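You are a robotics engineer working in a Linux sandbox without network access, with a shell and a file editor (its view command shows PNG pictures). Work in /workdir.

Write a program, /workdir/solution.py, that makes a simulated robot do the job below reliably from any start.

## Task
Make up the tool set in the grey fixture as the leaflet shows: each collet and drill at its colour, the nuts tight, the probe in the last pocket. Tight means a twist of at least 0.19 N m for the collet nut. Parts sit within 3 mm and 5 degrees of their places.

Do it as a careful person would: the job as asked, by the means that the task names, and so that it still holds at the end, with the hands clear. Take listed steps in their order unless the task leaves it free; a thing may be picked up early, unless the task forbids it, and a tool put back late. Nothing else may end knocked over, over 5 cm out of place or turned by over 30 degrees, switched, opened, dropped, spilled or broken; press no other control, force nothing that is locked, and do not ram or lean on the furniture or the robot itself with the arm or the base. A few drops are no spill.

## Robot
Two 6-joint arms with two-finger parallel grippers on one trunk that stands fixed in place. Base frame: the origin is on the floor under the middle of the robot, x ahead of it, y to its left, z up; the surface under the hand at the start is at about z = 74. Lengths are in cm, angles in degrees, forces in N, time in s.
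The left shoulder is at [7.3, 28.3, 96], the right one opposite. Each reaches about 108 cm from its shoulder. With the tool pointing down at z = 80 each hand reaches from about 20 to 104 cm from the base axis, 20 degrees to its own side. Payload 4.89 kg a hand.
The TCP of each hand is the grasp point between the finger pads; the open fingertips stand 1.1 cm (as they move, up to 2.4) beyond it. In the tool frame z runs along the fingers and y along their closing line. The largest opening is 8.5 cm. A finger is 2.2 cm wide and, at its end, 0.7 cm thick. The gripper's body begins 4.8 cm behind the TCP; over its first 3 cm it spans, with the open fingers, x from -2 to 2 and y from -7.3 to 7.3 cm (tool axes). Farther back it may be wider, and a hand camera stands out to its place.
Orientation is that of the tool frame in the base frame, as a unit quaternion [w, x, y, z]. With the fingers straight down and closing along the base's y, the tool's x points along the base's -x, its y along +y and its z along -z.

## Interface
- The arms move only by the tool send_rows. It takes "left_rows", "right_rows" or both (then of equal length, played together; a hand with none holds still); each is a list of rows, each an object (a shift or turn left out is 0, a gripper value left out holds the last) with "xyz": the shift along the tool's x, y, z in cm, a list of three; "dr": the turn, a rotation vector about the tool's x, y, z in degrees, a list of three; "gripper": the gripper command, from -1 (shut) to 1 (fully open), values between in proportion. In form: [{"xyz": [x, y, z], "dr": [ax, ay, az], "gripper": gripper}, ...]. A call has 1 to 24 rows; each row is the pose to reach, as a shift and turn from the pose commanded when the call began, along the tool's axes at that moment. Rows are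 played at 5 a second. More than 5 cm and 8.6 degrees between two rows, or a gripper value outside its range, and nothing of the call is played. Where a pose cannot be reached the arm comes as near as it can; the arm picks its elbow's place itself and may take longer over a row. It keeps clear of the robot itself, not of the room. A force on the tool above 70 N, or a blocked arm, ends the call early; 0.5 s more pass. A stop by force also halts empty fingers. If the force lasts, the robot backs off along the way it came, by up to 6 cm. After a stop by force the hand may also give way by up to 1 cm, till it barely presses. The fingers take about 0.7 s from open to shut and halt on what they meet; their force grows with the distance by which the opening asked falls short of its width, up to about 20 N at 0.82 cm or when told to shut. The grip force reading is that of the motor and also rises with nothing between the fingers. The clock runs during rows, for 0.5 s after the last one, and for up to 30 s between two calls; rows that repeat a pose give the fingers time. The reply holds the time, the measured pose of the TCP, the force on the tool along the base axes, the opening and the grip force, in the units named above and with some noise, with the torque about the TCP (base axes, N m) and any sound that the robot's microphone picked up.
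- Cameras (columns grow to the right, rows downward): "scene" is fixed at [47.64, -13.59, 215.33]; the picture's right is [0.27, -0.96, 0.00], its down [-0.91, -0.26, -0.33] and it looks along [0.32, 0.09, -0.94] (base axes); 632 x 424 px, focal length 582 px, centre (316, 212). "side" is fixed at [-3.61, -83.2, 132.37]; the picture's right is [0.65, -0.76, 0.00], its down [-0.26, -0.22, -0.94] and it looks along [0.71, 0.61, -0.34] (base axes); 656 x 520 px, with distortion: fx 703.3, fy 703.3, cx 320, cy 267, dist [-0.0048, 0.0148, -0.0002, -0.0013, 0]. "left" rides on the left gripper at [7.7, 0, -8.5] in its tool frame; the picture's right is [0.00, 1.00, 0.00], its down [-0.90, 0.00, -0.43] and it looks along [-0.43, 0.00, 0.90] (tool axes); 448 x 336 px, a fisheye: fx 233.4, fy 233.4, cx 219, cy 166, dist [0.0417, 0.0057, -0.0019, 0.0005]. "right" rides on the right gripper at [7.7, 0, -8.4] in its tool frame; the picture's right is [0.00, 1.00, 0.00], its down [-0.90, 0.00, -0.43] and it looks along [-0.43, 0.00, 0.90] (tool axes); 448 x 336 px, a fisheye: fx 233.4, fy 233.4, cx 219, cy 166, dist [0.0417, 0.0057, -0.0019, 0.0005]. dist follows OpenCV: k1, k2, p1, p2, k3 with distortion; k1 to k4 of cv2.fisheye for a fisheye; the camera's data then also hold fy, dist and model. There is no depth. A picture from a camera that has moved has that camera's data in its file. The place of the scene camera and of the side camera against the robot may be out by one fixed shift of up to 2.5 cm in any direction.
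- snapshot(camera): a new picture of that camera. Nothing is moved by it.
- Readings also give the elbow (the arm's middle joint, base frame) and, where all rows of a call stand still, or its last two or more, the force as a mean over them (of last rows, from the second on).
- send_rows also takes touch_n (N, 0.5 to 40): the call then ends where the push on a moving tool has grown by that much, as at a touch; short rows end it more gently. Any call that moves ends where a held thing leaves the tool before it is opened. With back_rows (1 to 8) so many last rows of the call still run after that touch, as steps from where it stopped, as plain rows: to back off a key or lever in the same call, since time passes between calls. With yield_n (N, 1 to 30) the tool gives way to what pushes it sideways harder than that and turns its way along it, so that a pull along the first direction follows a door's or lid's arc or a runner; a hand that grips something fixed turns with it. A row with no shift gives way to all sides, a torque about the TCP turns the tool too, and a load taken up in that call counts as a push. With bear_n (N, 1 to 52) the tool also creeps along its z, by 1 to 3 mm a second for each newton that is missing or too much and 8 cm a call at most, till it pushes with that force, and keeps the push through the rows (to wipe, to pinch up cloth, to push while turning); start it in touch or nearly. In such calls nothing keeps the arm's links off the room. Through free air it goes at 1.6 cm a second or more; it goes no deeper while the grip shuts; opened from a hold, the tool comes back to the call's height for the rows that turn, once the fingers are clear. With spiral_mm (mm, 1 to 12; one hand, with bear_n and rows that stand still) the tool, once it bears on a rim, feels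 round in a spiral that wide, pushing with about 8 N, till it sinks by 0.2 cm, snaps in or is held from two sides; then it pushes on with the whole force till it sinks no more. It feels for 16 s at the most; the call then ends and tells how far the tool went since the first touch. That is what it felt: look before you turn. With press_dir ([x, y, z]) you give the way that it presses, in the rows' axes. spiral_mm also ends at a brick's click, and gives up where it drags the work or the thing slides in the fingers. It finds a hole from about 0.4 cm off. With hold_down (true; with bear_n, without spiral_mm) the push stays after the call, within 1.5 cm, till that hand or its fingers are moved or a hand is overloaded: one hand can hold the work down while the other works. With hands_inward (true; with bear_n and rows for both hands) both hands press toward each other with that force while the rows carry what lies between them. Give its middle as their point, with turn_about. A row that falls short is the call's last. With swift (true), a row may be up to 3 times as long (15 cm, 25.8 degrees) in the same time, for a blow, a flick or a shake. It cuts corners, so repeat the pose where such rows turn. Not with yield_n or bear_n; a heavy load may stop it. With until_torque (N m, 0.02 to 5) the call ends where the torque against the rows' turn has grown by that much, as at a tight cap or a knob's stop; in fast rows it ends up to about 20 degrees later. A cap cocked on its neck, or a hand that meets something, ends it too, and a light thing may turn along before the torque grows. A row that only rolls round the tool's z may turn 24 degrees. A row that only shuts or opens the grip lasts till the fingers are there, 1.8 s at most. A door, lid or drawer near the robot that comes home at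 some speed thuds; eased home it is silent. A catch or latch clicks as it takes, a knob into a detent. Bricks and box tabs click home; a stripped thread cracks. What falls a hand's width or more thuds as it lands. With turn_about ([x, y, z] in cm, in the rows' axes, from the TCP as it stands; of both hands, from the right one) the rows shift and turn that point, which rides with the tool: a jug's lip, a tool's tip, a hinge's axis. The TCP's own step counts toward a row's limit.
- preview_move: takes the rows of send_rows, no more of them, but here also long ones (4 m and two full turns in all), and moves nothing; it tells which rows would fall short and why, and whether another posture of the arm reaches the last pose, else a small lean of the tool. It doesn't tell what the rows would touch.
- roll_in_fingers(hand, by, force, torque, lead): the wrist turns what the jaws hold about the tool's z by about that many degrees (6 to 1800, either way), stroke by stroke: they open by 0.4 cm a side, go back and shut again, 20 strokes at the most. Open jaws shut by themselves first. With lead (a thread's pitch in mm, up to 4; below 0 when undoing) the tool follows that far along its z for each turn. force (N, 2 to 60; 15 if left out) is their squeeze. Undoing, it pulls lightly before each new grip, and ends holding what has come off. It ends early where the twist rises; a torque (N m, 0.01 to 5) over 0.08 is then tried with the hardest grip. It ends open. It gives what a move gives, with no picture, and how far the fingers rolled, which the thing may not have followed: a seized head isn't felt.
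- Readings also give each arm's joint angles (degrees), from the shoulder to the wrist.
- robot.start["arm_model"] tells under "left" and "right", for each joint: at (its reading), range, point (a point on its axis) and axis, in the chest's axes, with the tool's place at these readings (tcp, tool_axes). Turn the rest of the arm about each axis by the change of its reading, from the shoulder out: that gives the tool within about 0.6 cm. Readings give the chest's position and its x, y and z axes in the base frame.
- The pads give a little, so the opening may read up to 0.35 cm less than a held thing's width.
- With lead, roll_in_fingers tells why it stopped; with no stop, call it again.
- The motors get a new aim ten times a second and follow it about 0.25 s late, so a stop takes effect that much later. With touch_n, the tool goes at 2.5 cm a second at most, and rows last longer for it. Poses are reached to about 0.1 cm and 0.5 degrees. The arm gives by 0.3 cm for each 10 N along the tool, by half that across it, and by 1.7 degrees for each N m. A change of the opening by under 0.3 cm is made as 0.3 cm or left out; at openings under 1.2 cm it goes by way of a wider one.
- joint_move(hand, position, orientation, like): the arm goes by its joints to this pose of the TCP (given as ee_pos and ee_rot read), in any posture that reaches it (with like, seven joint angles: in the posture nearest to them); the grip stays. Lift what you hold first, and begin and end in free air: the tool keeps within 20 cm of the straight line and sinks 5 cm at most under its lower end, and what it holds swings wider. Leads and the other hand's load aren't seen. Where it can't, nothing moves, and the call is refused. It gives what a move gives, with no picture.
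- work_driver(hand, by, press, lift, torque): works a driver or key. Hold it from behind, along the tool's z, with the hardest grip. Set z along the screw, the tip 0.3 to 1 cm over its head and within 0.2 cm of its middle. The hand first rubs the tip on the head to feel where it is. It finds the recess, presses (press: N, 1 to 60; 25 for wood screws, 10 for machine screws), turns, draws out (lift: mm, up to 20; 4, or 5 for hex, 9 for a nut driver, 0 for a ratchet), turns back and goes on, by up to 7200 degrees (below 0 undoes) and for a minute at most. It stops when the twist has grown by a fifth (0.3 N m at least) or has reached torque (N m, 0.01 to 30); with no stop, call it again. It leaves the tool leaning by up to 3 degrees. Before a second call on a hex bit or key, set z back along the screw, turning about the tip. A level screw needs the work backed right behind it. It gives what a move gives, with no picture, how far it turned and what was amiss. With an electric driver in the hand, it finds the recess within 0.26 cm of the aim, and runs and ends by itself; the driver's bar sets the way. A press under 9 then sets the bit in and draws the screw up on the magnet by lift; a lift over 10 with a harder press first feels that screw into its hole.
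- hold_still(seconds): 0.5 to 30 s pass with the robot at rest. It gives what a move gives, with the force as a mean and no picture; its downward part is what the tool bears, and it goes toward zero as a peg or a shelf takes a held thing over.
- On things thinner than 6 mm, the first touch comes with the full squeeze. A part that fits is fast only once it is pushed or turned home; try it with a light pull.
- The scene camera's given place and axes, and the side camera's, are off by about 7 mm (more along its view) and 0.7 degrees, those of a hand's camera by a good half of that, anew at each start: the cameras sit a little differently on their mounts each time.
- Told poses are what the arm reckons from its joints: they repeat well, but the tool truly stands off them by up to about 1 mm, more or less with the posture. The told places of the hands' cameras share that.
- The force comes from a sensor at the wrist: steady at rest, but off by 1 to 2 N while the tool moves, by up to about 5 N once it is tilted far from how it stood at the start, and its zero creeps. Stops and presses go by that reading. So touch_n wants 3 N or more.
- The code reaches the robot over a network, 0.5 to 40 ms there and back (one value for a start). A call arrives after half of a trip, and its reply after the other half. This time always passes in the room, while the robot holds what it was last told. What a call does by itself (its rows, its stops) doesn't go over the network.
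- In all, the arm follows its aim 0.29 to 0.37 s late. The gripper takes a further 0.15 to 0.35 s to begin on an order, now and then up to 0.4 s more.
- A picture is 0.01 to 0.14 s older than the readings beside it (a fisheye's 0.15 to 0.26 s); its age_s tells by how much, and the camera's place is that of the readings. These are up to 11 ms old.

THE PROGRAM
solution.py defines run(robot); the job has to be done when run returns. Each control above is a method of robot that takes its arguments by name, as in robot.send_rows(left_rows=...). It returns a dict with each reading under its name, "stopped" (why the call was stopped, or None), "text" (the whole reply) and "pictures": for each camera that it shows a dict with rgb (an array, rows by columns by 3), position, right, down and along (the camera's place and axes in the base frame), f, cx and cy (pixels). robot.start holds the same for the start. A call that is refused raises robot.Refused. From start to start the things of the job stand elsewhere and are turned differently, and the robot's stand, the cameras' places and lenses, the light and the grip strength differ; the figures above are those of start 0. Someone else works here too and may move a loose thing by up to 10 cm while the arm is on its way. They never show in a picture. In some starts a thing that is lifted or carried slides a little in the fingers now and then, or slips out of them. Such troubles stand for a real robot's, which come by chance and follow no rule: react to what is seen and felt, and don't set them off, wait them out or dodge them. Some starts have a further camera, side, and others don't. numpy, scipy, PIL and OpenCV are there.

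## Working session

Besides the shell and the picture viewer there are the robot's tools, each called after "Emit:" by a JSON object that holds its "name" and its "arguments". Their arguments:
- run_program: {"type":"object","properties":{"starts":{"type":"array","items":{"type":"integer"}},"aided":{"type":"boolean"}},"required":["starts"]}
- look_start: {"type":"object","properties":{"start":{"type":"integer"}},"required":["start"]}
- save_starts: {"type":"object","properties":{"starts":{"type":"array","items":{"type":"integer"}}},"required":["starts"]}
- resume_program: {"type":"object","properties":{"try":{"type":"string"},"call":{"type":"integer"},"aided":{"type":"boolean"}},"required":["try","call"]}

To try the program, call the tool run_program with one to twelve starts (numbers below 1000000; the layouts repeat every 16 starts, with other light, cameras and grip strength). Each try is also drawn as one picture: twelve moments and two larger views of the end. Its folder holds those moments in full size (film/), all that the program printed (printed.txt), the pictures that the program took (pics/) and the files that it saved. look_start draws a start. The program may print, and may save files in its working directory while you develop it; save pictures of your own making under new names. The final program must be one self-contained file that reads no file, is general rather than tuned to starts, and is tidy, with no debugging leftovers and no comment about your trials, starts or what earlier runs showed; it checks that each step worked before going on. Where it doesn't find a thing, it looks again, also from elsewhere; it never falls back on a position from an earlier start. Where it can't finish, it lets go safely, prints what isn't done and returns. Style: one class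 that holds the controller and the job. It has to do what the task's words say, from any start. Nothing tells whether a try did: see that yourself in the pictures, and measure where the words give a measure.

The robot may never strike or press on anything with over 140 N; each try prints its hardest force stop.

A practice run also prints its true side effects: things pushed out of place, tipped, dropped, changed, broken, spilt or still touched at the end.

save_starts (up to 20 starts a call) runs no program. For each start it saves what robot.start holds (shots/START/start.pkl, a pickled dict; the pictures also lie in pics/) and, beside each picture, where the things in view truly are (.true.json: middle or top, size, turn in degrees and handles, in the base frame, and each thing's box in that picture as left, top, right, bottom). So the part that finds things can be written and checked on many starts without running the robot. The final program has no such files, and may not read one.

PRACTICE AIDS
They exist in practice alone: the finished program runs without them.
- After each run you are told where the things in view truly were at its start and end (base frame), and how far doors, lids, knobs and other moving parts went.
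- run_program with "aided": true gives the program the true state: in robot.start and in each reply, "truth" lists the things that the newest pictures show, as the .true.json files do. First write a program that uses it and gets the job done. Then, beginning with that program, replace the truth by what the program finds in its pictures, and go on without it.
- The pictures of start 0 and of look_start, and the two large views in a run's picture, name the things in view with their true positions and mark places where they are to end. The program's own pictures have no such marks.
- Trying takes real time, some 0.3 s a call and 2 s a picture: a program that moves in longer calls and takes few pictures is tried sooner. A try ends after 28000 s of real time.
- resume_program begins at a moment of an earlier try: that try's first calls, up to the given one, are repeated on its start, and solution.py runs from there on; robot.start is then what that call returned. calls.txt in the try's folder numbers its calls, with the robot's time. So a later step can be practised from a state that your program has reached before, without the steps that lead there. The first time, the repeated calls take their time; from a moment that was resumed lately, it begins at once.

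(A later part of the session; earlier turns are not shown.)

View /workdir/v/leaf.png

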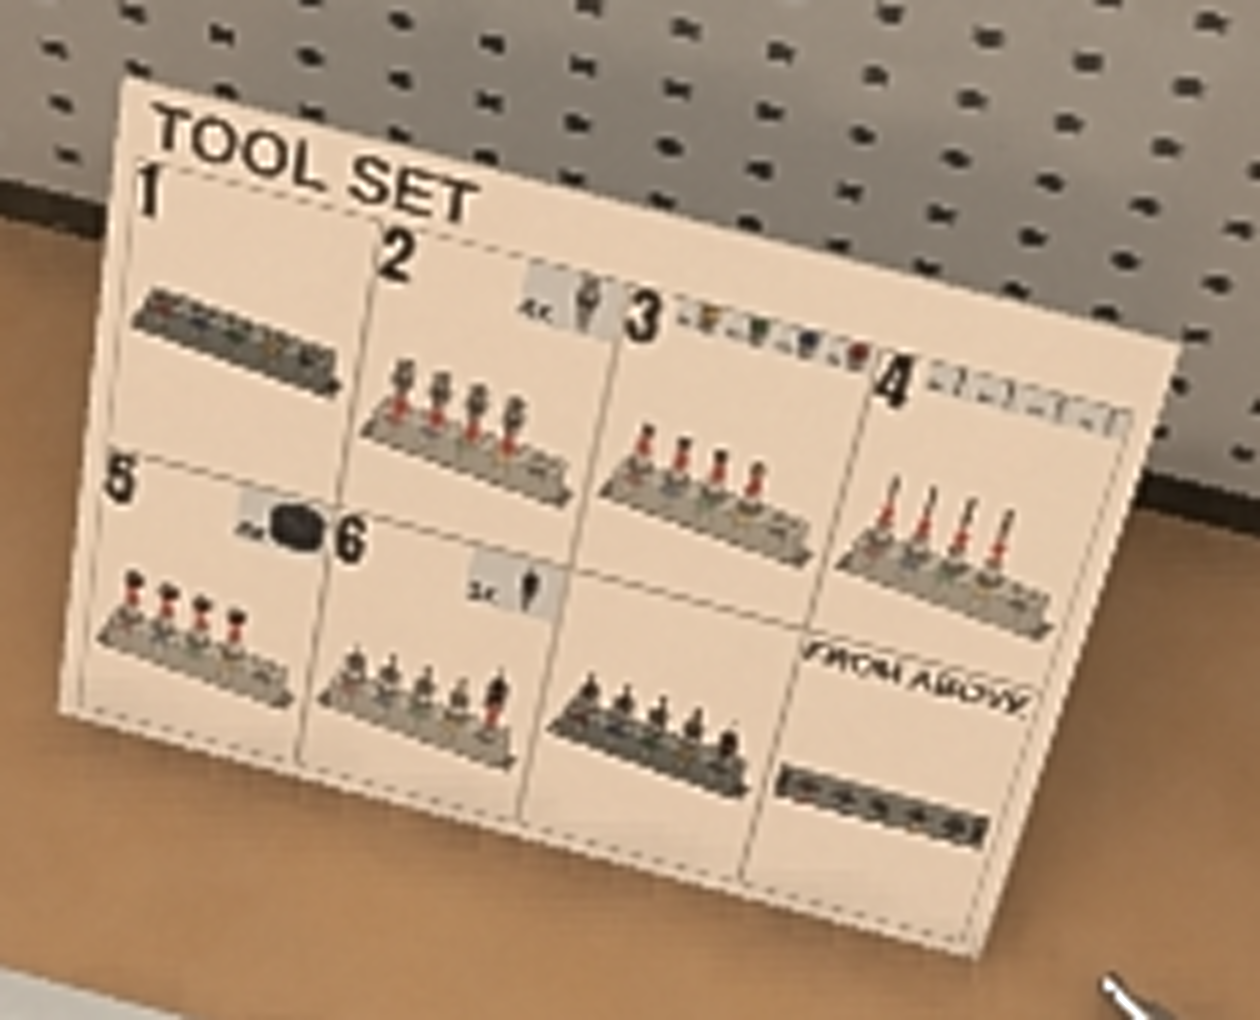

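View /workdir/v/leaf2.png

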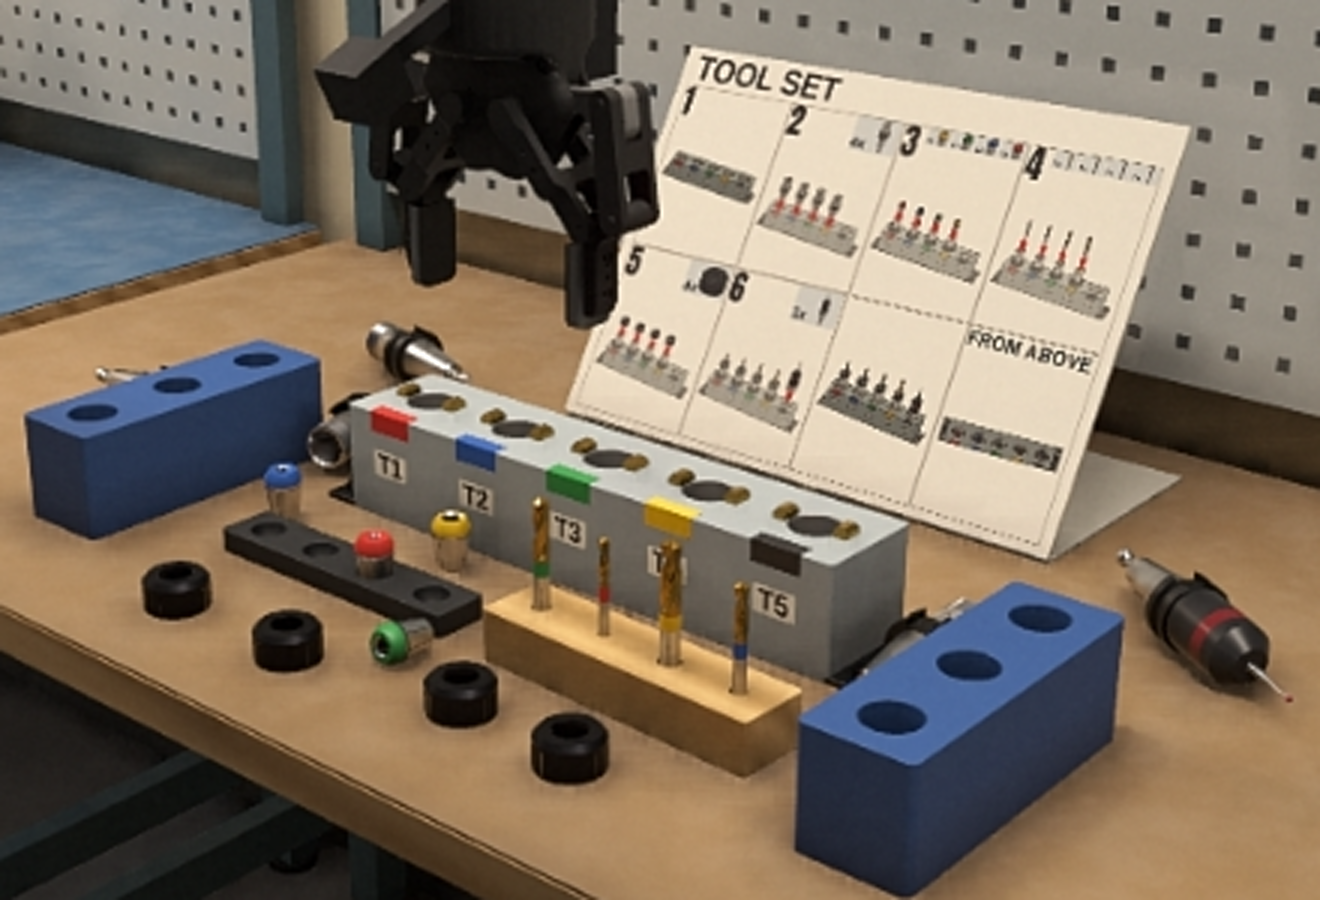

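```bash
cd /workdir; cat > mont.py <<'E'
import pickle,cv2,numpy as np,sys,json
S={i:pickle.load(open(f'shots/{i}/start.pkl','rb')) for i in range(16)}
def up(a,s): return cv2.resize(a,None,fx=s,fy=s,interpolation=cv2.INTER_CUBIC)
for cam in ['scene','side']:
  for k in range(4):
    ims=[]
    for i in range(4*k,4*k+4):
        a=S[i]['pictures'][cam]['rgb']
        T=json.load(open(f'shots/{i}/pics/000_{cam}.true.json'))['things']
        b=np.array([t['box'] for t in T if 'box' in t])
        x0,y0=b[:,:2].min(0)-25; x1,y1=b[:,2:].max(0)+25
        x0=max(x0,0);y0=max(y0,0)
        c=a[y0:y1,x0:x1]
        s=min(900/c.shape[1],600/c.shape[0])
        c=up(c,s)
        o=np.zeros((602,902,3),np.uint8); o[:c.shape[0],:c.shape[1]]=c
        cv2.putText(o,str(i),(5,30),0,1,(255,255,0),2)
        ims.append(o)
    cv2.imwrite(f'v/{cam}{k}.png',np.vstack([np.hstack(ims[:2]),np.hstack(ims[2:])])[...,::-1])
for i in range(16):
    al={}
    for cam in ['scene','side','left','right']:
        for t in json.load(open(f'shots/{i}/pics/000_{cam}.true.json'))['things']:
            al[(t['name'],tuple(t['centre']))]=t
    print('==',i)
    for k in sorted(al):
        t=al[k]; print('  ',t['name'][:14],t['centre'],t['yaw'],t['tilt'], end=';')
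    print()
E
python3 mont.py
```

```text
== 0
   blue-banded dr [77.0, -23.3, 79.2] -92.0 0;   blue-topped co [81.7, 19.1, 75.7] -152.0 0;   collet holder [87.5, 41.2, 76.2] -91.0 90;   collet holder [88.2, -27.1, 76.2] -1.0 90;   collet holder [94.4, 23.9, 76.3] -75.0 90;   collet holder [106.5, 30.6, 76.2] 78.0 90;   collet nut [68.0, 3.1, 75.1] -85.0 0;   collet nut [68.1, 13.6, 75.1] 124.0 0;   collet nut [70.0, -9.2, 75.1] -86.0 0;   green-banded d [77.7, -8.3, 79.5] -92.0 0;   green-topped c [72.5, -1.9, 75.1] -97.0 83;   red-banded dri [77.5, -13.3, 79.0] -92.0 0;   red-topped col [77.4, 5.5, 76.2] -90.0 0;   setting probe [103.5, -37.5, 76.1] 57.0 92;   yellow-banded  [77.3, -18.3, 79.7] -92.0 0;   yellow-topped  [83.4, 4.8, 75.7] 6.0 0;
== 1
   blue-banded dr [84.6, -17.5, 79.2] -87.0 0;   blue-topped co [86.8, 22.5, 75.7] 151.0 0;   collet holder [75.0, 25.6, 76.2] -67.0 90;   collet holder [81.3, 44.5, 76.2] 10.0 90;   collet holder [83.0, -42.1, 76.2] -20.0 90;   collet holder [96.2, 27.7, 76.1] -112.0 75;   collet nut [70.5, 5.7, 75.1] -84.0 0;   collet nut [71.2, -6.2, 75.1] -94.0 0;   collet nut [71.4, 16.8, 75.1] 173.0 0;   green-banded d [83.8, -2.5, 79.5] -87.0 0;   green-topped c [74.4, 0.2, 75.7] 112.0 0;   red-banded dri [84.1, -7.5, 79.0] -87.0 0;   red-topped col [82.5, 12.0, 76.2] -90.0 0;   setting probe [101.8, -39.3, 76.1] -116.0 92;   yellow-banded  [84.4, -12.5, 79.7] -87.0 0;   yellow-topped  [76.6, 6.2, 75.7] -112.0 0;
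== 2
   blue-banded dr [77.9, -30.6, 79.2] -100.0 0;   blue-topped co [79.1, 17.5, 75.7] 76.0 0;   collet holder [63.4, 22.5, 76.2] -117.0 90;   collet holder [78.2, -52.0, 76.2] 44.0 90;   collet holder [83.3, 35.0, 76.2] 154.0 90;   collet holder [90.4, 17.1, 76.2] 162.0 90;   collet nut [66.9, -4.6, 75.1] -46.0 0;   collet nut [68.2, 3.5, 75.1] 6.0 0;   collet nut [70.1, -14.3, 75.1] -71.0 0;   green-banded d [80.6, -15.9, 79.5] -100.0 0;   green-topped c [79.0, -8.7, 75.7] 107.0 0;   red-banded dri [79.7, -20.8, 79.0] -100.0 0;   red-topped col [82.8, -0.8, 75.7] 139.0 0;   setting probe [96.5, -41.2, 76.1] -93.0 92;   yellow-banded  [78.8, -25.7, 79.7] -100.0 0;   yellow-topped  [84.3, 4.6, 75.7] 152.0 0;
== 3
   blue-banded dr [82.5, -48.0, 79.2] -90.0 0;   blue-topped co [87.9, -4.4, 75.7] 30.0 0;   collet holder [74.4, -1.8, 76.2] 179.0 90;   collet holder [76.7, -49.2, 76.2] 24.0 90;   collet holder [83.4, 19.0, 76.2] -28.0 90;   collet holder [103.2, -19.1, 76.2] 54.0 90;   collet nut [66.9, -31.3, 75.1] -48.0 0;   collet nut [71.6, -9.2, 75.1] 55.0 0;   collet nut [76.0, -34.0, 75.1] -100.0 0;   green-banded d [82.5, -33.0, 79.5] -90.0 0;   green-topped c [78.4, -18.2, 75.7] -1.0 0;   red-banded dri [82.5, -38.0, 79.0] -90.0 0;   red-topped col [87.2, -15.2, 75.7] -35.0 0;   setting probe [83.4, -54.0, 76.6] -96.0 81;   yellow-banded  [82.5, -43.0, 79.7] -90.0 0;   yellow-topped  [77.9, -7.6, 75.7] -60.0 0;
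== 4
   blue-banded dr [82.4, -20.7, 79.2] -89.0 0;   blue-topped co [79.2, 29.3, 75.7] -129.0 0;   collet holder [82.8, -42.2, 76.2] 0.0 90;   collet holder [85.0, 39.1, 80.6] -179.0 9;   collet holder [87.3, 51.2, 76.2] 72.0 90;   collet holder [101.3, 21.0, 76.2] 83.0 90;   collet nut [69.5, -1.6, 75.1] -17.0 0;   collet nut [72.7, 19.7, 75.1] -68.0 0;   collet nut [73.1, 8.5, 75.1] -139.0 0;   green-banded d [82.2, -5.7, 79.5] -89.0 0;   green-topped c [84.8, 0.6, 75.7] 177.0 0;   red-banded dri [82.3, -10.7, 79.0] -89.0 0;   red-topped col [81.3, 10.5, 76.2] -84.0 0;   setting probe [95.3, -24.2, 76.2] 86.0 94;   yellow-banded  [82.3, -15.7, 79.7] -89.0 0;   yellow-topped  [80.8, 15.4, 76.2] -84.0 0;
== 5
   blue-banded dr [77.8, -19.1, 79.2] -91.0 0;   blue-topped co [83.8, 27.6, 75.7] -83.0 0;   collet holder [64.8, 28.9, 76.2] -73.0 90;   collet holder [68.7, 44.6, 76.2] 148.0 90;   collet holder [75.7, -44.8, 76.2] -177.0 90;   collet holder [84.8, 42.6, 76.2] -20.0 90;   collet nut [66.4, 4.5, 75.1] -39.0 0;   collet nut [66.7, -3.0, 75.1] -70.0 0;   collet nut [70.1, 12.3, 75.1] -112.0 0;   green-banded d [78.2, -4.1, 79.5] -91.0 0;   green-topped c [77.2, 1.5, 75.1] -7.0 83;   red-banded dri [78.1, -9.1, 79.0] -91.0 0;   red-topped col [82.0, 13.0, 75.7] 36.0 0;   setting probe [103.7, -32.7, 76.1] 52.0 92;   yellow-banded  [78.0, -14.1, 79.7] -91.0 0;   yellow-topped  [71.7, 22.8, 75.7] -3.0 0;
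== 6
   blue-banded dr [75.7, -24.0, 79.2] -102.0 0;   blue-topped co [81.8, 17.5, 75.7] 104.0 0;   collet holder [69.4, 41.5, 76.2] 61.0 90;   collet holder [71.1, -44.5, 76.2] 36.0 90;   collet holder [82.4, 38.1, 76.0] 177.0 75;   collet holder [101.8, 39.1, 76.2] -26.0 90;   collet nut [65.5, -6.7, 75.1] 43.0 0;   collet nut [66.2, 3.4, 75.1] 111.0 0;   collet nut [66.3, 11.7, 75.1] -23.0 0;   green-banded d [78.9, -9.3, 79.5] -102.0 0;   green-topped c [75.2, 3.6, 76.2] -92.0 0;   red-banded dri [77.8, -14.2, 79.0] -102.0 0;   red-topped col [80.9, 3.6, 75.7] 12.0 0;   setting probe [95.8, -28.1, 76.2] 61.0 94;   yellow-banded  [76.8, -19.1, 79.7] -102.0 0;   yellow-topped  [70.9, 14.0, 75.1] -71.0 83;
== 7
   blue-banded dr [78.5, -28.8, 79.2] -90.0 0;   blue-topped co [81.4, 13.2, 75.7] 13.0 0;   collet holder [71.3, 18.4, 76.2] -26.0 90;   collet holder [91.5, 17.7, 76.2] -19.0 90;   collet holder [94.9, 32.0, 76.2] -58.0 90;   collet holder [100.4, -37.9, 76.1] 137.0 86;   collet nut [66.5, 9.1, 75.1] -62.0 0;   collet nut [68.8, -12.8, 75.1] -90.0 0;   collet nut [69.1, -4.7, 75.1] -46.0 0;   green-banded d [78.5, -13.8, 79.5] -90.0 0;   green-topped c [83.5, -5.3, 75.7] -70.0 0;   red-banded dri [78.5, -18.8, 79.0] -90.0 0;   red-topped col [84.2, 7.1, 75.7] 120.0 0;   setting probe [90.9, -32.0, 76.2] 89.0 93;   yellow-banded  [78.5, -23.9, 79.7] -90.0 0;   yellow-topped  [72.7, 9.0, 75.7] 152.0 0;
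== 8
   blue-banded dr [75.9, -25.0, 79.2] -99.0 0;   blue-topped co [84.1, 22.2, 75.7] 71.0 0;   collet holder [65.2, 30.8, 76.2] -81.0 90;   collet holder [77.4, 34.1, 80.5] 154.0 10;   collet holder [98.5, -34.3, 76.2] -49.0 90;   collet holder [100.3, 26.3, 76.2] -77.0 90;   collet nut [63.8, 10.8, 75.1] -162.0 0;   collet nut [66.3, 2.8, 75.1] 63.0 0;   collet nut [68.5, -4.9, 75.1] 120.0 0;   green-banded d [78.1, -10.1, 79.5] -99.0 0;   green-topped c [82.5, 0.5, 75.7] -175.0 0;   red-banded dri [77.4, -15.1, 79.0] -99.0 0;   red-topped col [75.2, -4.0, 75.7] 130.0 0;   setting probe [80.6, -33.1, 83.9] -73.0 0;   yellow-banded  [76.6, -20.0, 79.7] -99.0 0;   yellow-topped  [79.0, 22.3, 75.7] 150.0 0;
== 9
   blue-banded dr [76.4, -25.0, 79.2] -88.0 0;   blue-topped co [82.7, 8.7, 75.7] 65.0 0;   collet holder [67.9, 15.6, 76.2] -103.0 90;   collet holder [72.4, 37.0, 76.2] 9.0 90;   collet holder [99.4, -36.3, 76.2] -31.0 90;   collet holder [101.5, 26.0, 76.2] 169.0 90;   collet nut [64.4, 2.4, 75.1] -85.0 0;   collet nut [68.4, -12.5, 75.1] 64.0 0;   collet nut [69.0, -3.5, 75.1] -90.0 0;   green-banded d [75.9, -10.0, 79.5] -88.0 0;   green-topped c [82.8, -4.8, 75.7] -164.0 0;   red-banded dri [76.1, -15.0, 79.0] -88.0 0;   red-topped col [82.6, 2.6, 75.7] 173.0 0;   setting probe [90.9, -49.6, 76.1] -161.0 92;   yellow-banded  [76.2, -20.0, 79.7] -88.0 0;   yellow-topped  [76.1, 9.2, 76.2] -84.0 0;
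== 10
   blue-banded dr [77.6, -22.3, 79.2] -102.0 0;   blue-topped co [73.9, 12.2, 75.7] 20.0 0;   collet holder [62.4, 20.6, 76.2] -176.0 90;   collet holder [79.9, -44.5, 76.2] 157.0 90;   collet holder [87.4, 37.4, 76.2] 156.0 90;   collet holder [89.0, 21.6, 76.2] 23.0 90;   collet nut [65.8, 9.4, 75.1] -92.0 0;   collet nut [67.7, -8.7, 75.1] 170.0 0;   collet nut [69.5, 2.2, 75.1] 47.0 0;   green-banded d [80.8, -7.7, 79.5] -102.0 0;   green-topped c [77.5, 2.0, 76.2] -90.0 0;   red-banded dri [79.7, -12.5, 79.0] -102.0 0;   red-topped col [84.4, 4.4, 75.7] 37.0 0;   setting probe [101.6, -37.0, 76.1] 61.0 92;   yellow-banded  [78.7, -17.4, 79.7] -102.0 0;   yellow-topped  [82.5, 9.1, 75.7] -173.0 0;
== 11
   blue-banded dr [77.2, -26.6, 79.2] -86.0 0;   blue-topped co [70.3, 12.1, 75.7] -144.0 0;   collet holder [66.9, 31.4, 76.2] -138.0 90;   collet holder [81.4, -45.3, 76.2] -59.0 90;   collet holder [85.1, 40.0, 76.2] 176.0 90;   collet holder [99.2, 37.9, 76.2] -46.0 90;   collet nut [66.7, 19.2, 75.1] -155.0 0;   collet nut [67.0, 1.8, 75.1] -90.0 0;   collet nut [68.8, -8.4, 75.1] 177.0 0;   green-banded d [76.3, -11.6, 79.5] -86.0 0;   green-topped c [83.0, 4.4, 75.7] 154.0 0;   red-banded dri [76.6, -16.6, 79.0] -86.0 0;   red-topped col [76.1, -4.2, 75.7] 29.0 0;   setting probe [91.1, -27.3, 76.1] -2.0 92;   yellow-banded  [76.9, -21.6, 79.7] -86.0 0;   yellow-topped  [81.7, 17.3, 75.7] 8.0 0;
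== 12
   blue-banded dr [77.5, -23.0, 79.2] -90.0 0;   blue-topped co [83.9, 21.9, 75.7] 136.0 0;   collet holder [65.1, 27.3, 76.2] -149.0 90;   collet holder [68.0, -44.2, 76.2] 174.0 90;   collet holder [84.4, 39.6, 76.2] -34.0 90;   collet holder [101.6, 31.2, 76.2] 53.0 90;   collet nut [66.2, 6.7, 75.1] -150.0 0;   collet nut [68.9, -9.2, 75.1] 10.0 0;   collet nut [70.0, 14.1, 75.1] -116.0 0;   green-banded d [77.5, -8.0, 79.5] -90.0 0;   green-topped c [83.1, 1.5, 75.7] 91.0 0;   red-banded dri [77.5, -13.0, 79.0] -90.0 0;   red-topped col [66.3, 0.6, 75.7] 31.0 0;   setting probe [89.9, -27.9, 76.1] -11.0 92;   yellow-banded  [77.5, -18.0, 79.7] -90.0 0;   yellow-topped  [77.5, 12.0, 76.2] -90.0 0;
== 13
   blue-banded dr [75.4, -14.7, 79.2] -97.0 0;   blue-topped co [70.7, 29.7, 75.7] -110.0 0;   collet holder [67.1, 38.4, 76.2] -69.0 90;   collet holder [82.6, -37.9, 76.2] -127.0 90;   collet holder [96.5, 45.1, 76.2] 105.0 90;   collet holder [101.6, 23.6, 76.0] 81.0 75;   collet nut [67.0, 23.0, 75.1] 80.0 0;   collet nut [68.1, -1.2, 75.1] -56.0 0;   collet nut [68.7, 13.8, 75.1] 67.0 0;   green-banded d [77.1, 0.2, 79.5] -97.0 0;   green-topped c [77.3, 13.5, 76.2] -89.0 0;   red-banded dri [76.6, -4.8, 79.0] -97.0 0;   red-topped col [77.2, 18.5, 76.2] -89.0 0;   setting probe [99.8, -27.9, 76.1] -117.0 92;   yellow-banded  [76.0, -9.7, 79.7] -97.0 0;   yellow-topped  [82.5, 19.4, 75.7] -3.0 0;
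== 14
   blue-banded dr [80.9, -37.2, 79.2] -86.0 0;   blue-topped co [72.5, 9.4, 75.7] 129.0 0;   collet holder [67.0, 22.0, 76.2] -97.0 90;   collet holder [74.8, 33.3, 76.2] -55.0 90;   collet holder [81.8, -55.4, 76.2] 148.0 90;   collet holder [99.9, 14.7, 76.2] -26.0 90;   collet nut [65.8, 1.9, 75.1] -122.0 0;   collet nut [67.5, -9.6, 75.1] 179.0 0;   collet nut [70.0, -18.0, 75.1] -128.0 0;   green-banded d [79.9, -22.3, 79.5] -86.0 0;   green-topped c [80.1, -12.7, 75.7] 167.0 0;   red-banded dri [80.2, -27.3, 79.0] -86.0 0;   red-topped col [72.7, -8.3, 75.7] -2.0 0;   setting probe [102.8, -46.7, 76.1] 40.0 92;   yellow-banded  [80.6, -32.2, 79.7] -86.0 0;   yellow-topped  [82.4, -1.1, 75.7] 134.0 0;
== 15
   blue-banded dr [83.3, -11.2, 79.2] -84.0 0;   blue-topped co [87.5, 30.4, 75.7] -117.0 0;   collet holder [68.1, 35.0, 76.2] -132.0 90;   collet holder [73.8, -21.5, 76.2] -127.0 90;   collet holder [77.9, 49.4, 80.2] -104.0 0;   collet holder [84.7, 50.9, 76.2] 1.0 90;   collet nut [71.2, 21.1, 75.1] -108.0 0;   collet nut [71.5, 11.7, 75.1] 103.0 0;   collet nut [73.7, 3.4, 75.1] 67.0 0;   green-banded d [81.7, 3.7, 79.5] -84.0 0;   green-topped c [87.9, 9.6, 75.7] -162.0 0;   red-banded dri [82.2, -1.2, 79.0] -84.0 0;   red-topped col [77.2, 19.9, 75.7] 173.0 0;   setting probe [103.8, -24.8, 76.1] -125.0 92;   yellow-banded  [82.7, -6.2, 79.7] -84.0 0;   yellow-topped  [88.3, 17.8, 75.7] 31.0 0;
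```

View /workdir/v/side0.png

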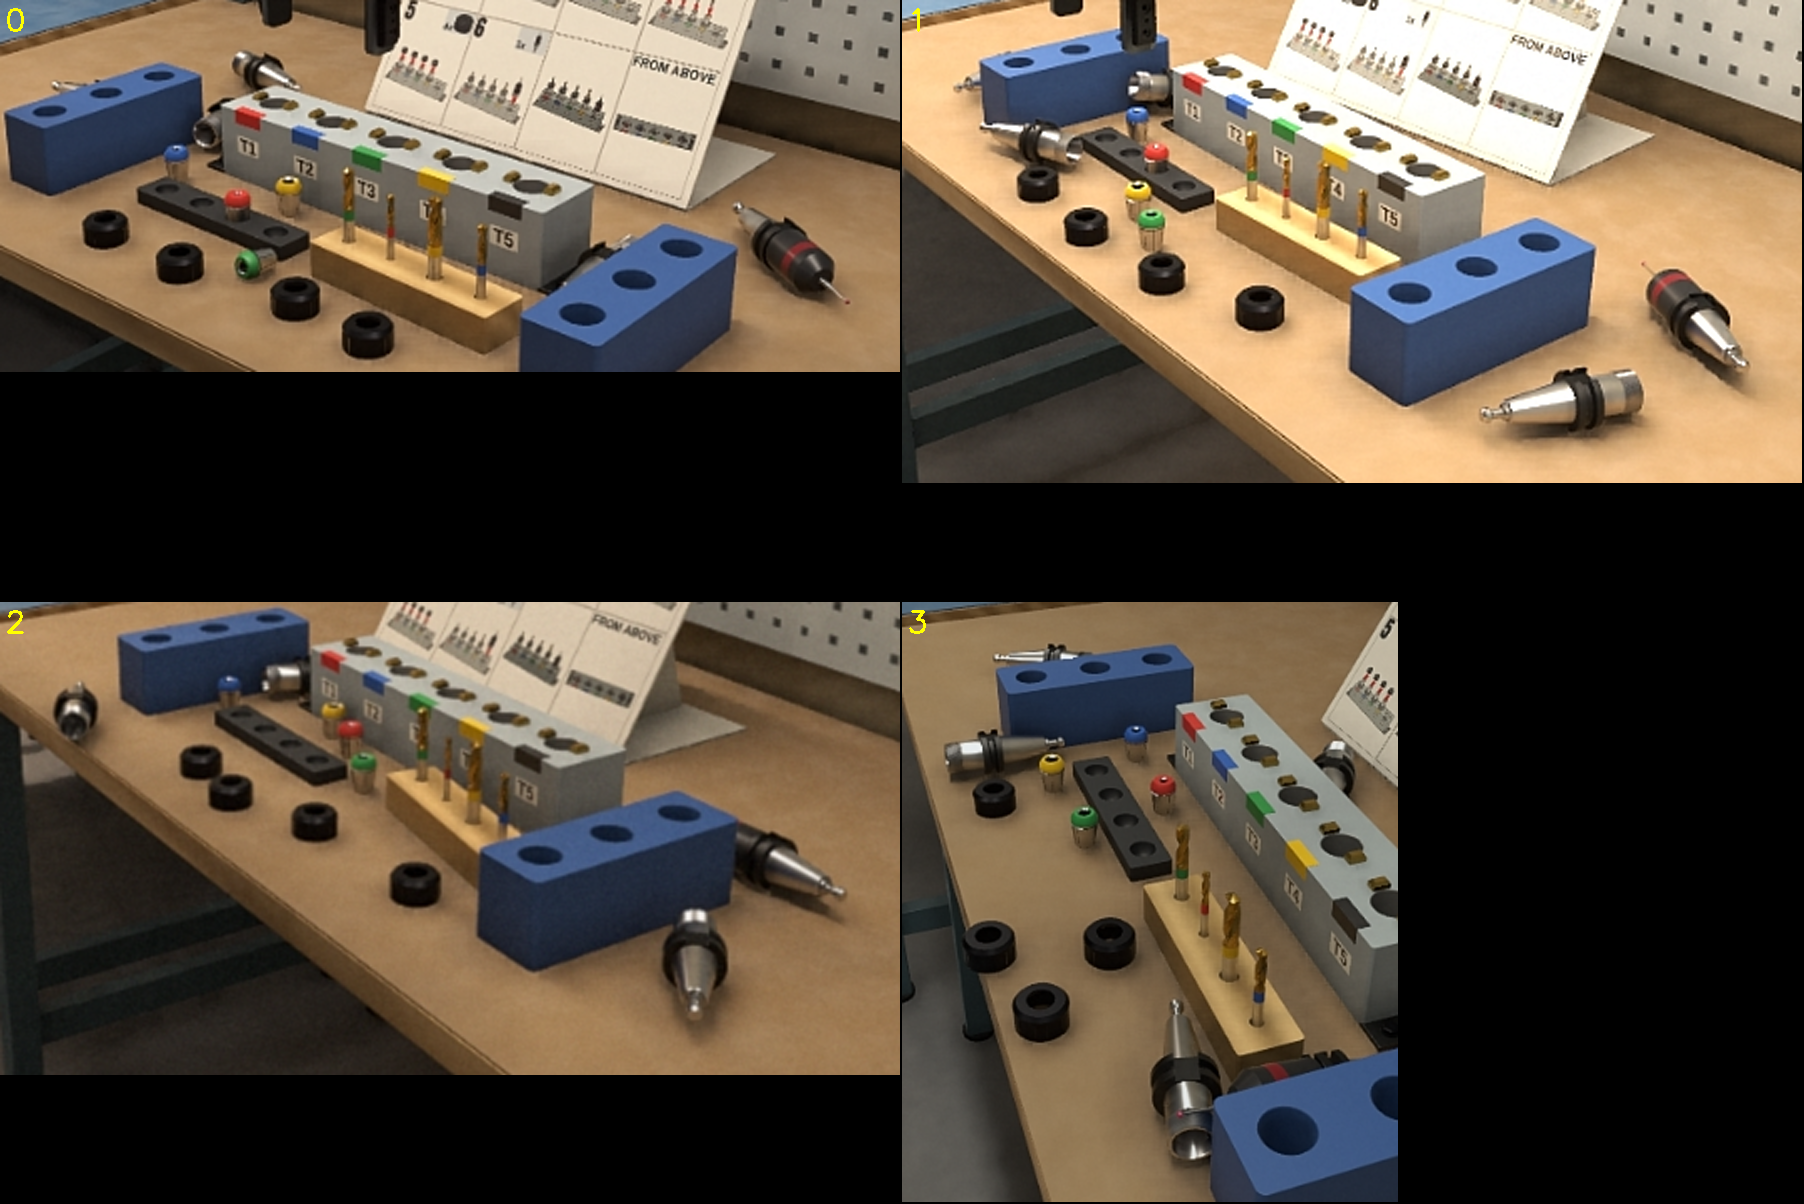

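View /workdir/v/scene0.png

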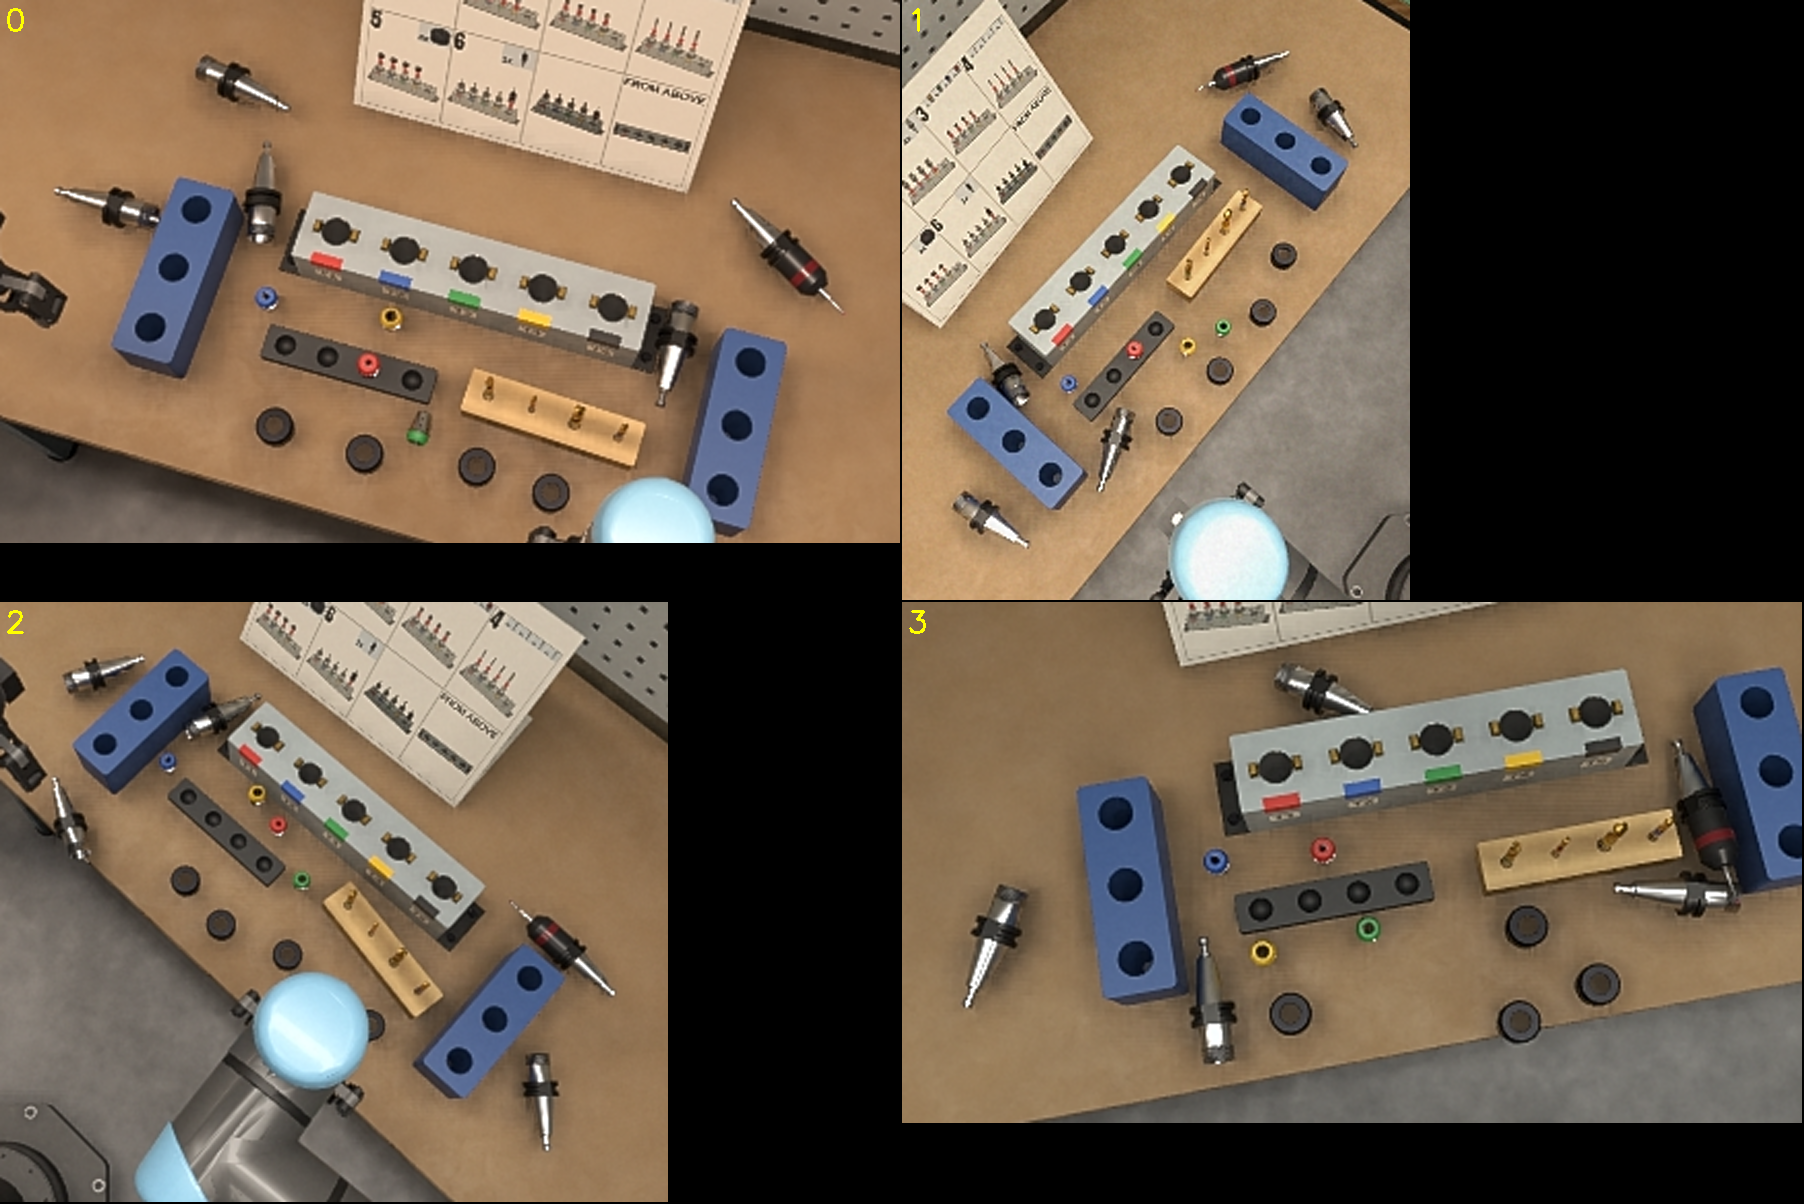

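```bash
cd /workdir; cat > ortho.py <<'E'
import pickle,cv2,numpy as np,sys,json
S={i:pickle.load(open(f'shots/{i}/start.pkl','rb')) for i in range(16)}
def ortho(p,z=76,s=5):
    xs=np.arange(115,55,-1/s); ys=np.arange(62,-66,-1/s)
    X,Y=np.meshgrid(xs,ys,indexing='ij')
    P=np.stack([X,Y,np.full_like(X,z)],-1)-p['position']
    d=P@p['along']
    u=p['cx']+p['f']*(P@p['right'])/d; v=p['cy']+p['f']*(P@p['down'])/d
    return cv2.remap(p['rgb'],u.astype('f4'),v.astype('f4'),cv2.INTER_CUBIC)
ims=[]
for i in range(4,16):
    o=ortho(S[i]['pictures']['scene'])
    cv2.putText(o,str(i),(5,30),0,1,(255,255,0),2); ims.append(o)
cv2.imwrite('v/o.png',np.vstack([np.hstack(ims[3*k:3*k+3]) for k in range(4)])[...,::-1])
E
python3 ortho.py
```

```text
(no output)
```

View /workdir/v/o.png

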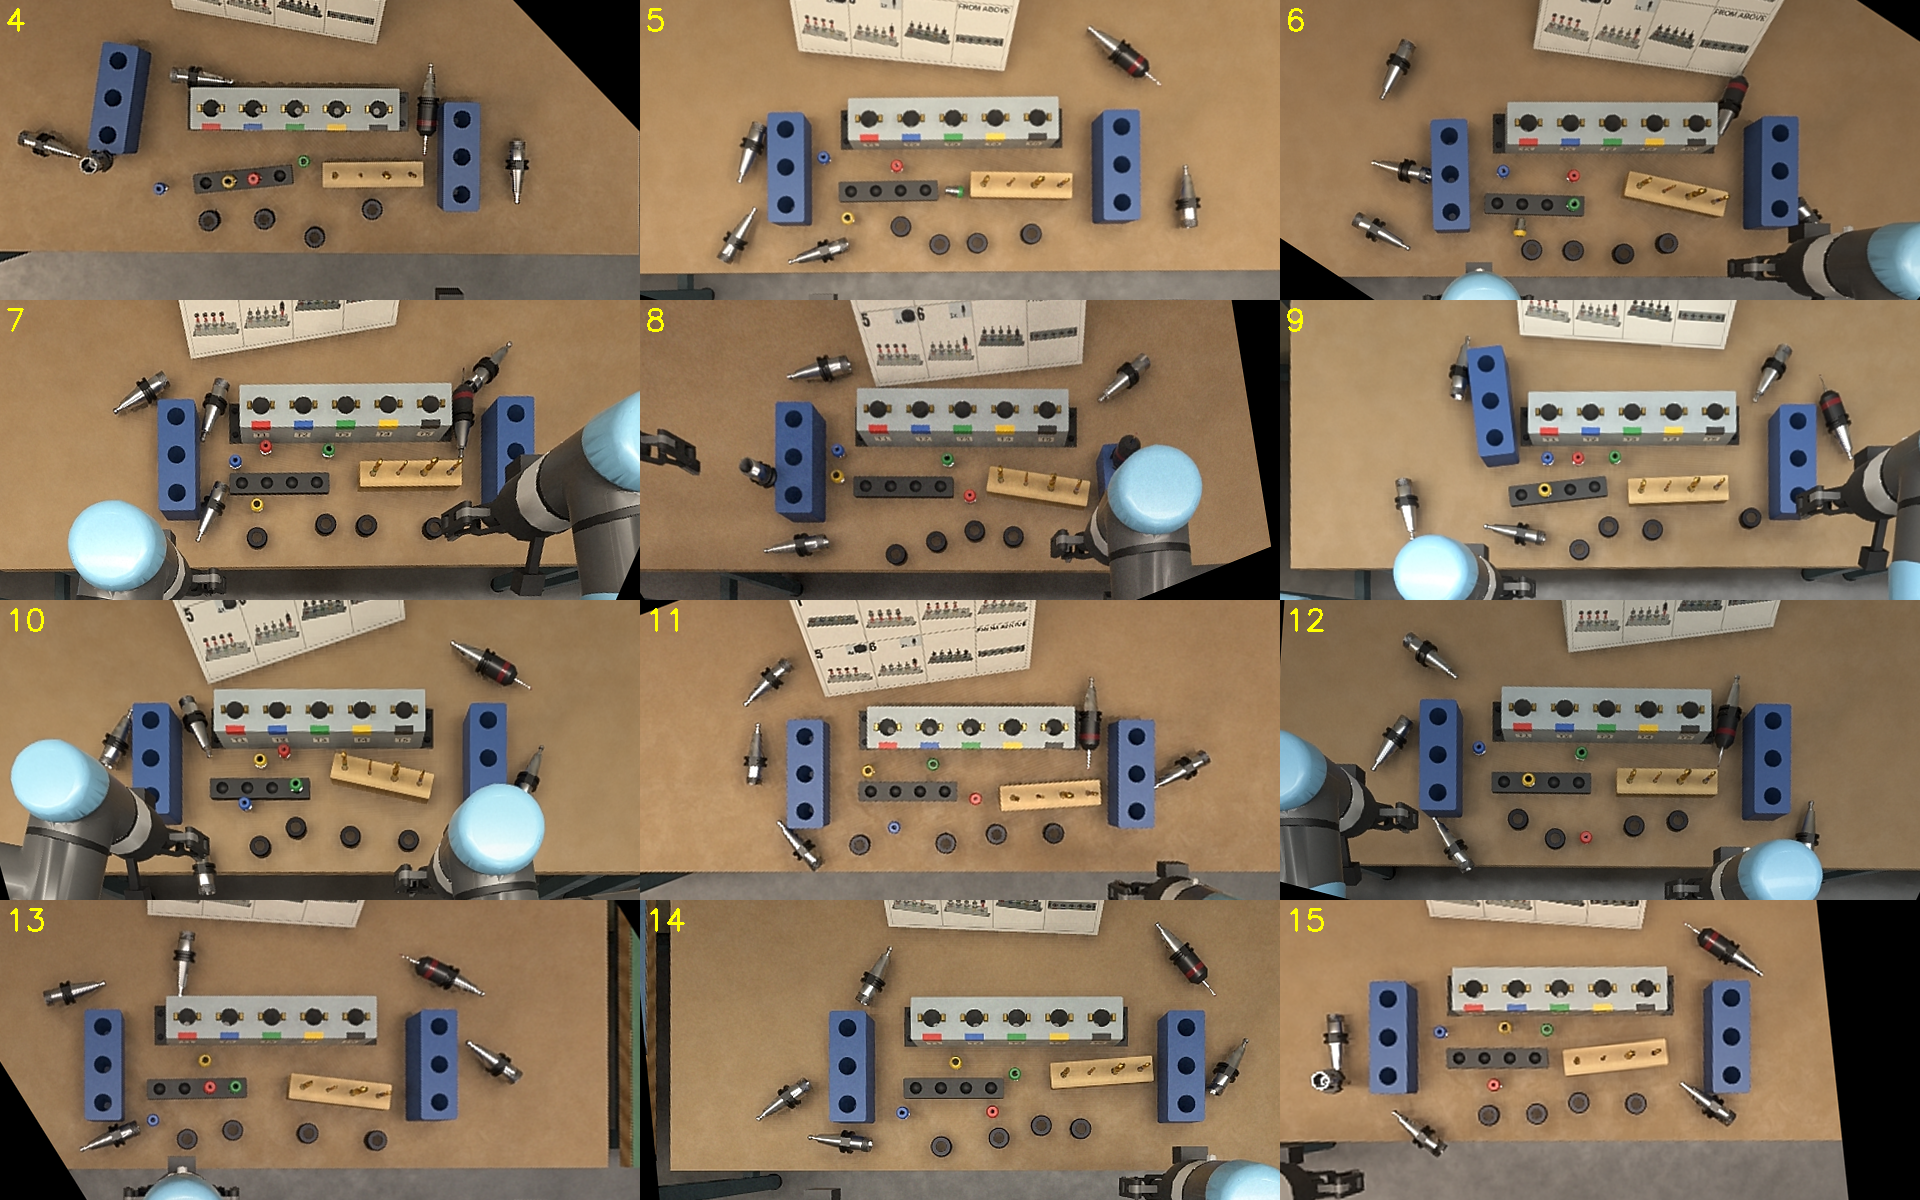

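Emit:
{"name": "look_start", "arguments": {"start": 8}}

```text
t: 0.0
left_ee_pos: [70.31, 37.86, 105.31]
left_ee_rot: [0.0, 0.0, 1.0, 0.0]
left_wrist_force: [0.0, 0.0, 0.0]
left_torque: [0.0, 0.0, 0.0]
left_grip_width: 8.51
left_grasp_force: 0.1
left_joint angles: [-8.3, 19.8, 0.0, 79.7, 99.5, 90.0, -8.3]
left_elbow: [20.31, 43.4, 135.99]
right_ee_pos: [57.72, -24.87, 106.17]
right_ee_rot: [0.0, 0.0, 1.0, 0.0]
right_wrist_force: [0.0, 0.0, 0.0]
right_torque: [0.0, 0.0, 0.0]
right_grip_width: 8.51
right_grasp_force: 0.1
right_joint angles: [4.1, 6.0, 0.0, 95.7, 101.6, 90.0, 4.1]
right_elbow: [10.4, -41.0, 138.29]
chest position: [-0.02, -0.01, 96.0]
chest axes: [[1.0, 0.0, 0.0], [0.0, 1.0, 0.0], [0.0, 0.0, 1.0]]
pictures: runs/002_start8/pics/000_scene.png, runs/002_start8/pics/000_right.png, runs/002_start8/pics/000_left.png, runs/002_start8/pics/000_side.png
```

```bash
cd /workdir; ls runs/*/ runs/*/pics; python3 -c "
import cv2,numpy as np
a=cv2.imread('runs/002_start8/pics/000_side.png'); b=cv2.imread('shots/8/pics/000_side.png')
print(a.shape)
cv2.imwrite('v/a.png',cv2.resize(a[130:480],None,fx=2.5,fy=2.5,interpolation=cv2.INTER_CUBIC))
"
```

```text
runs/002_start8/:
pics

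runs/002_start8/pics:
000_left.json
000_left.png
000_right.json
000_right.png
000_scene.json
000_scene.png
000_side.json
000_side.png
(520, 656, 3)
```

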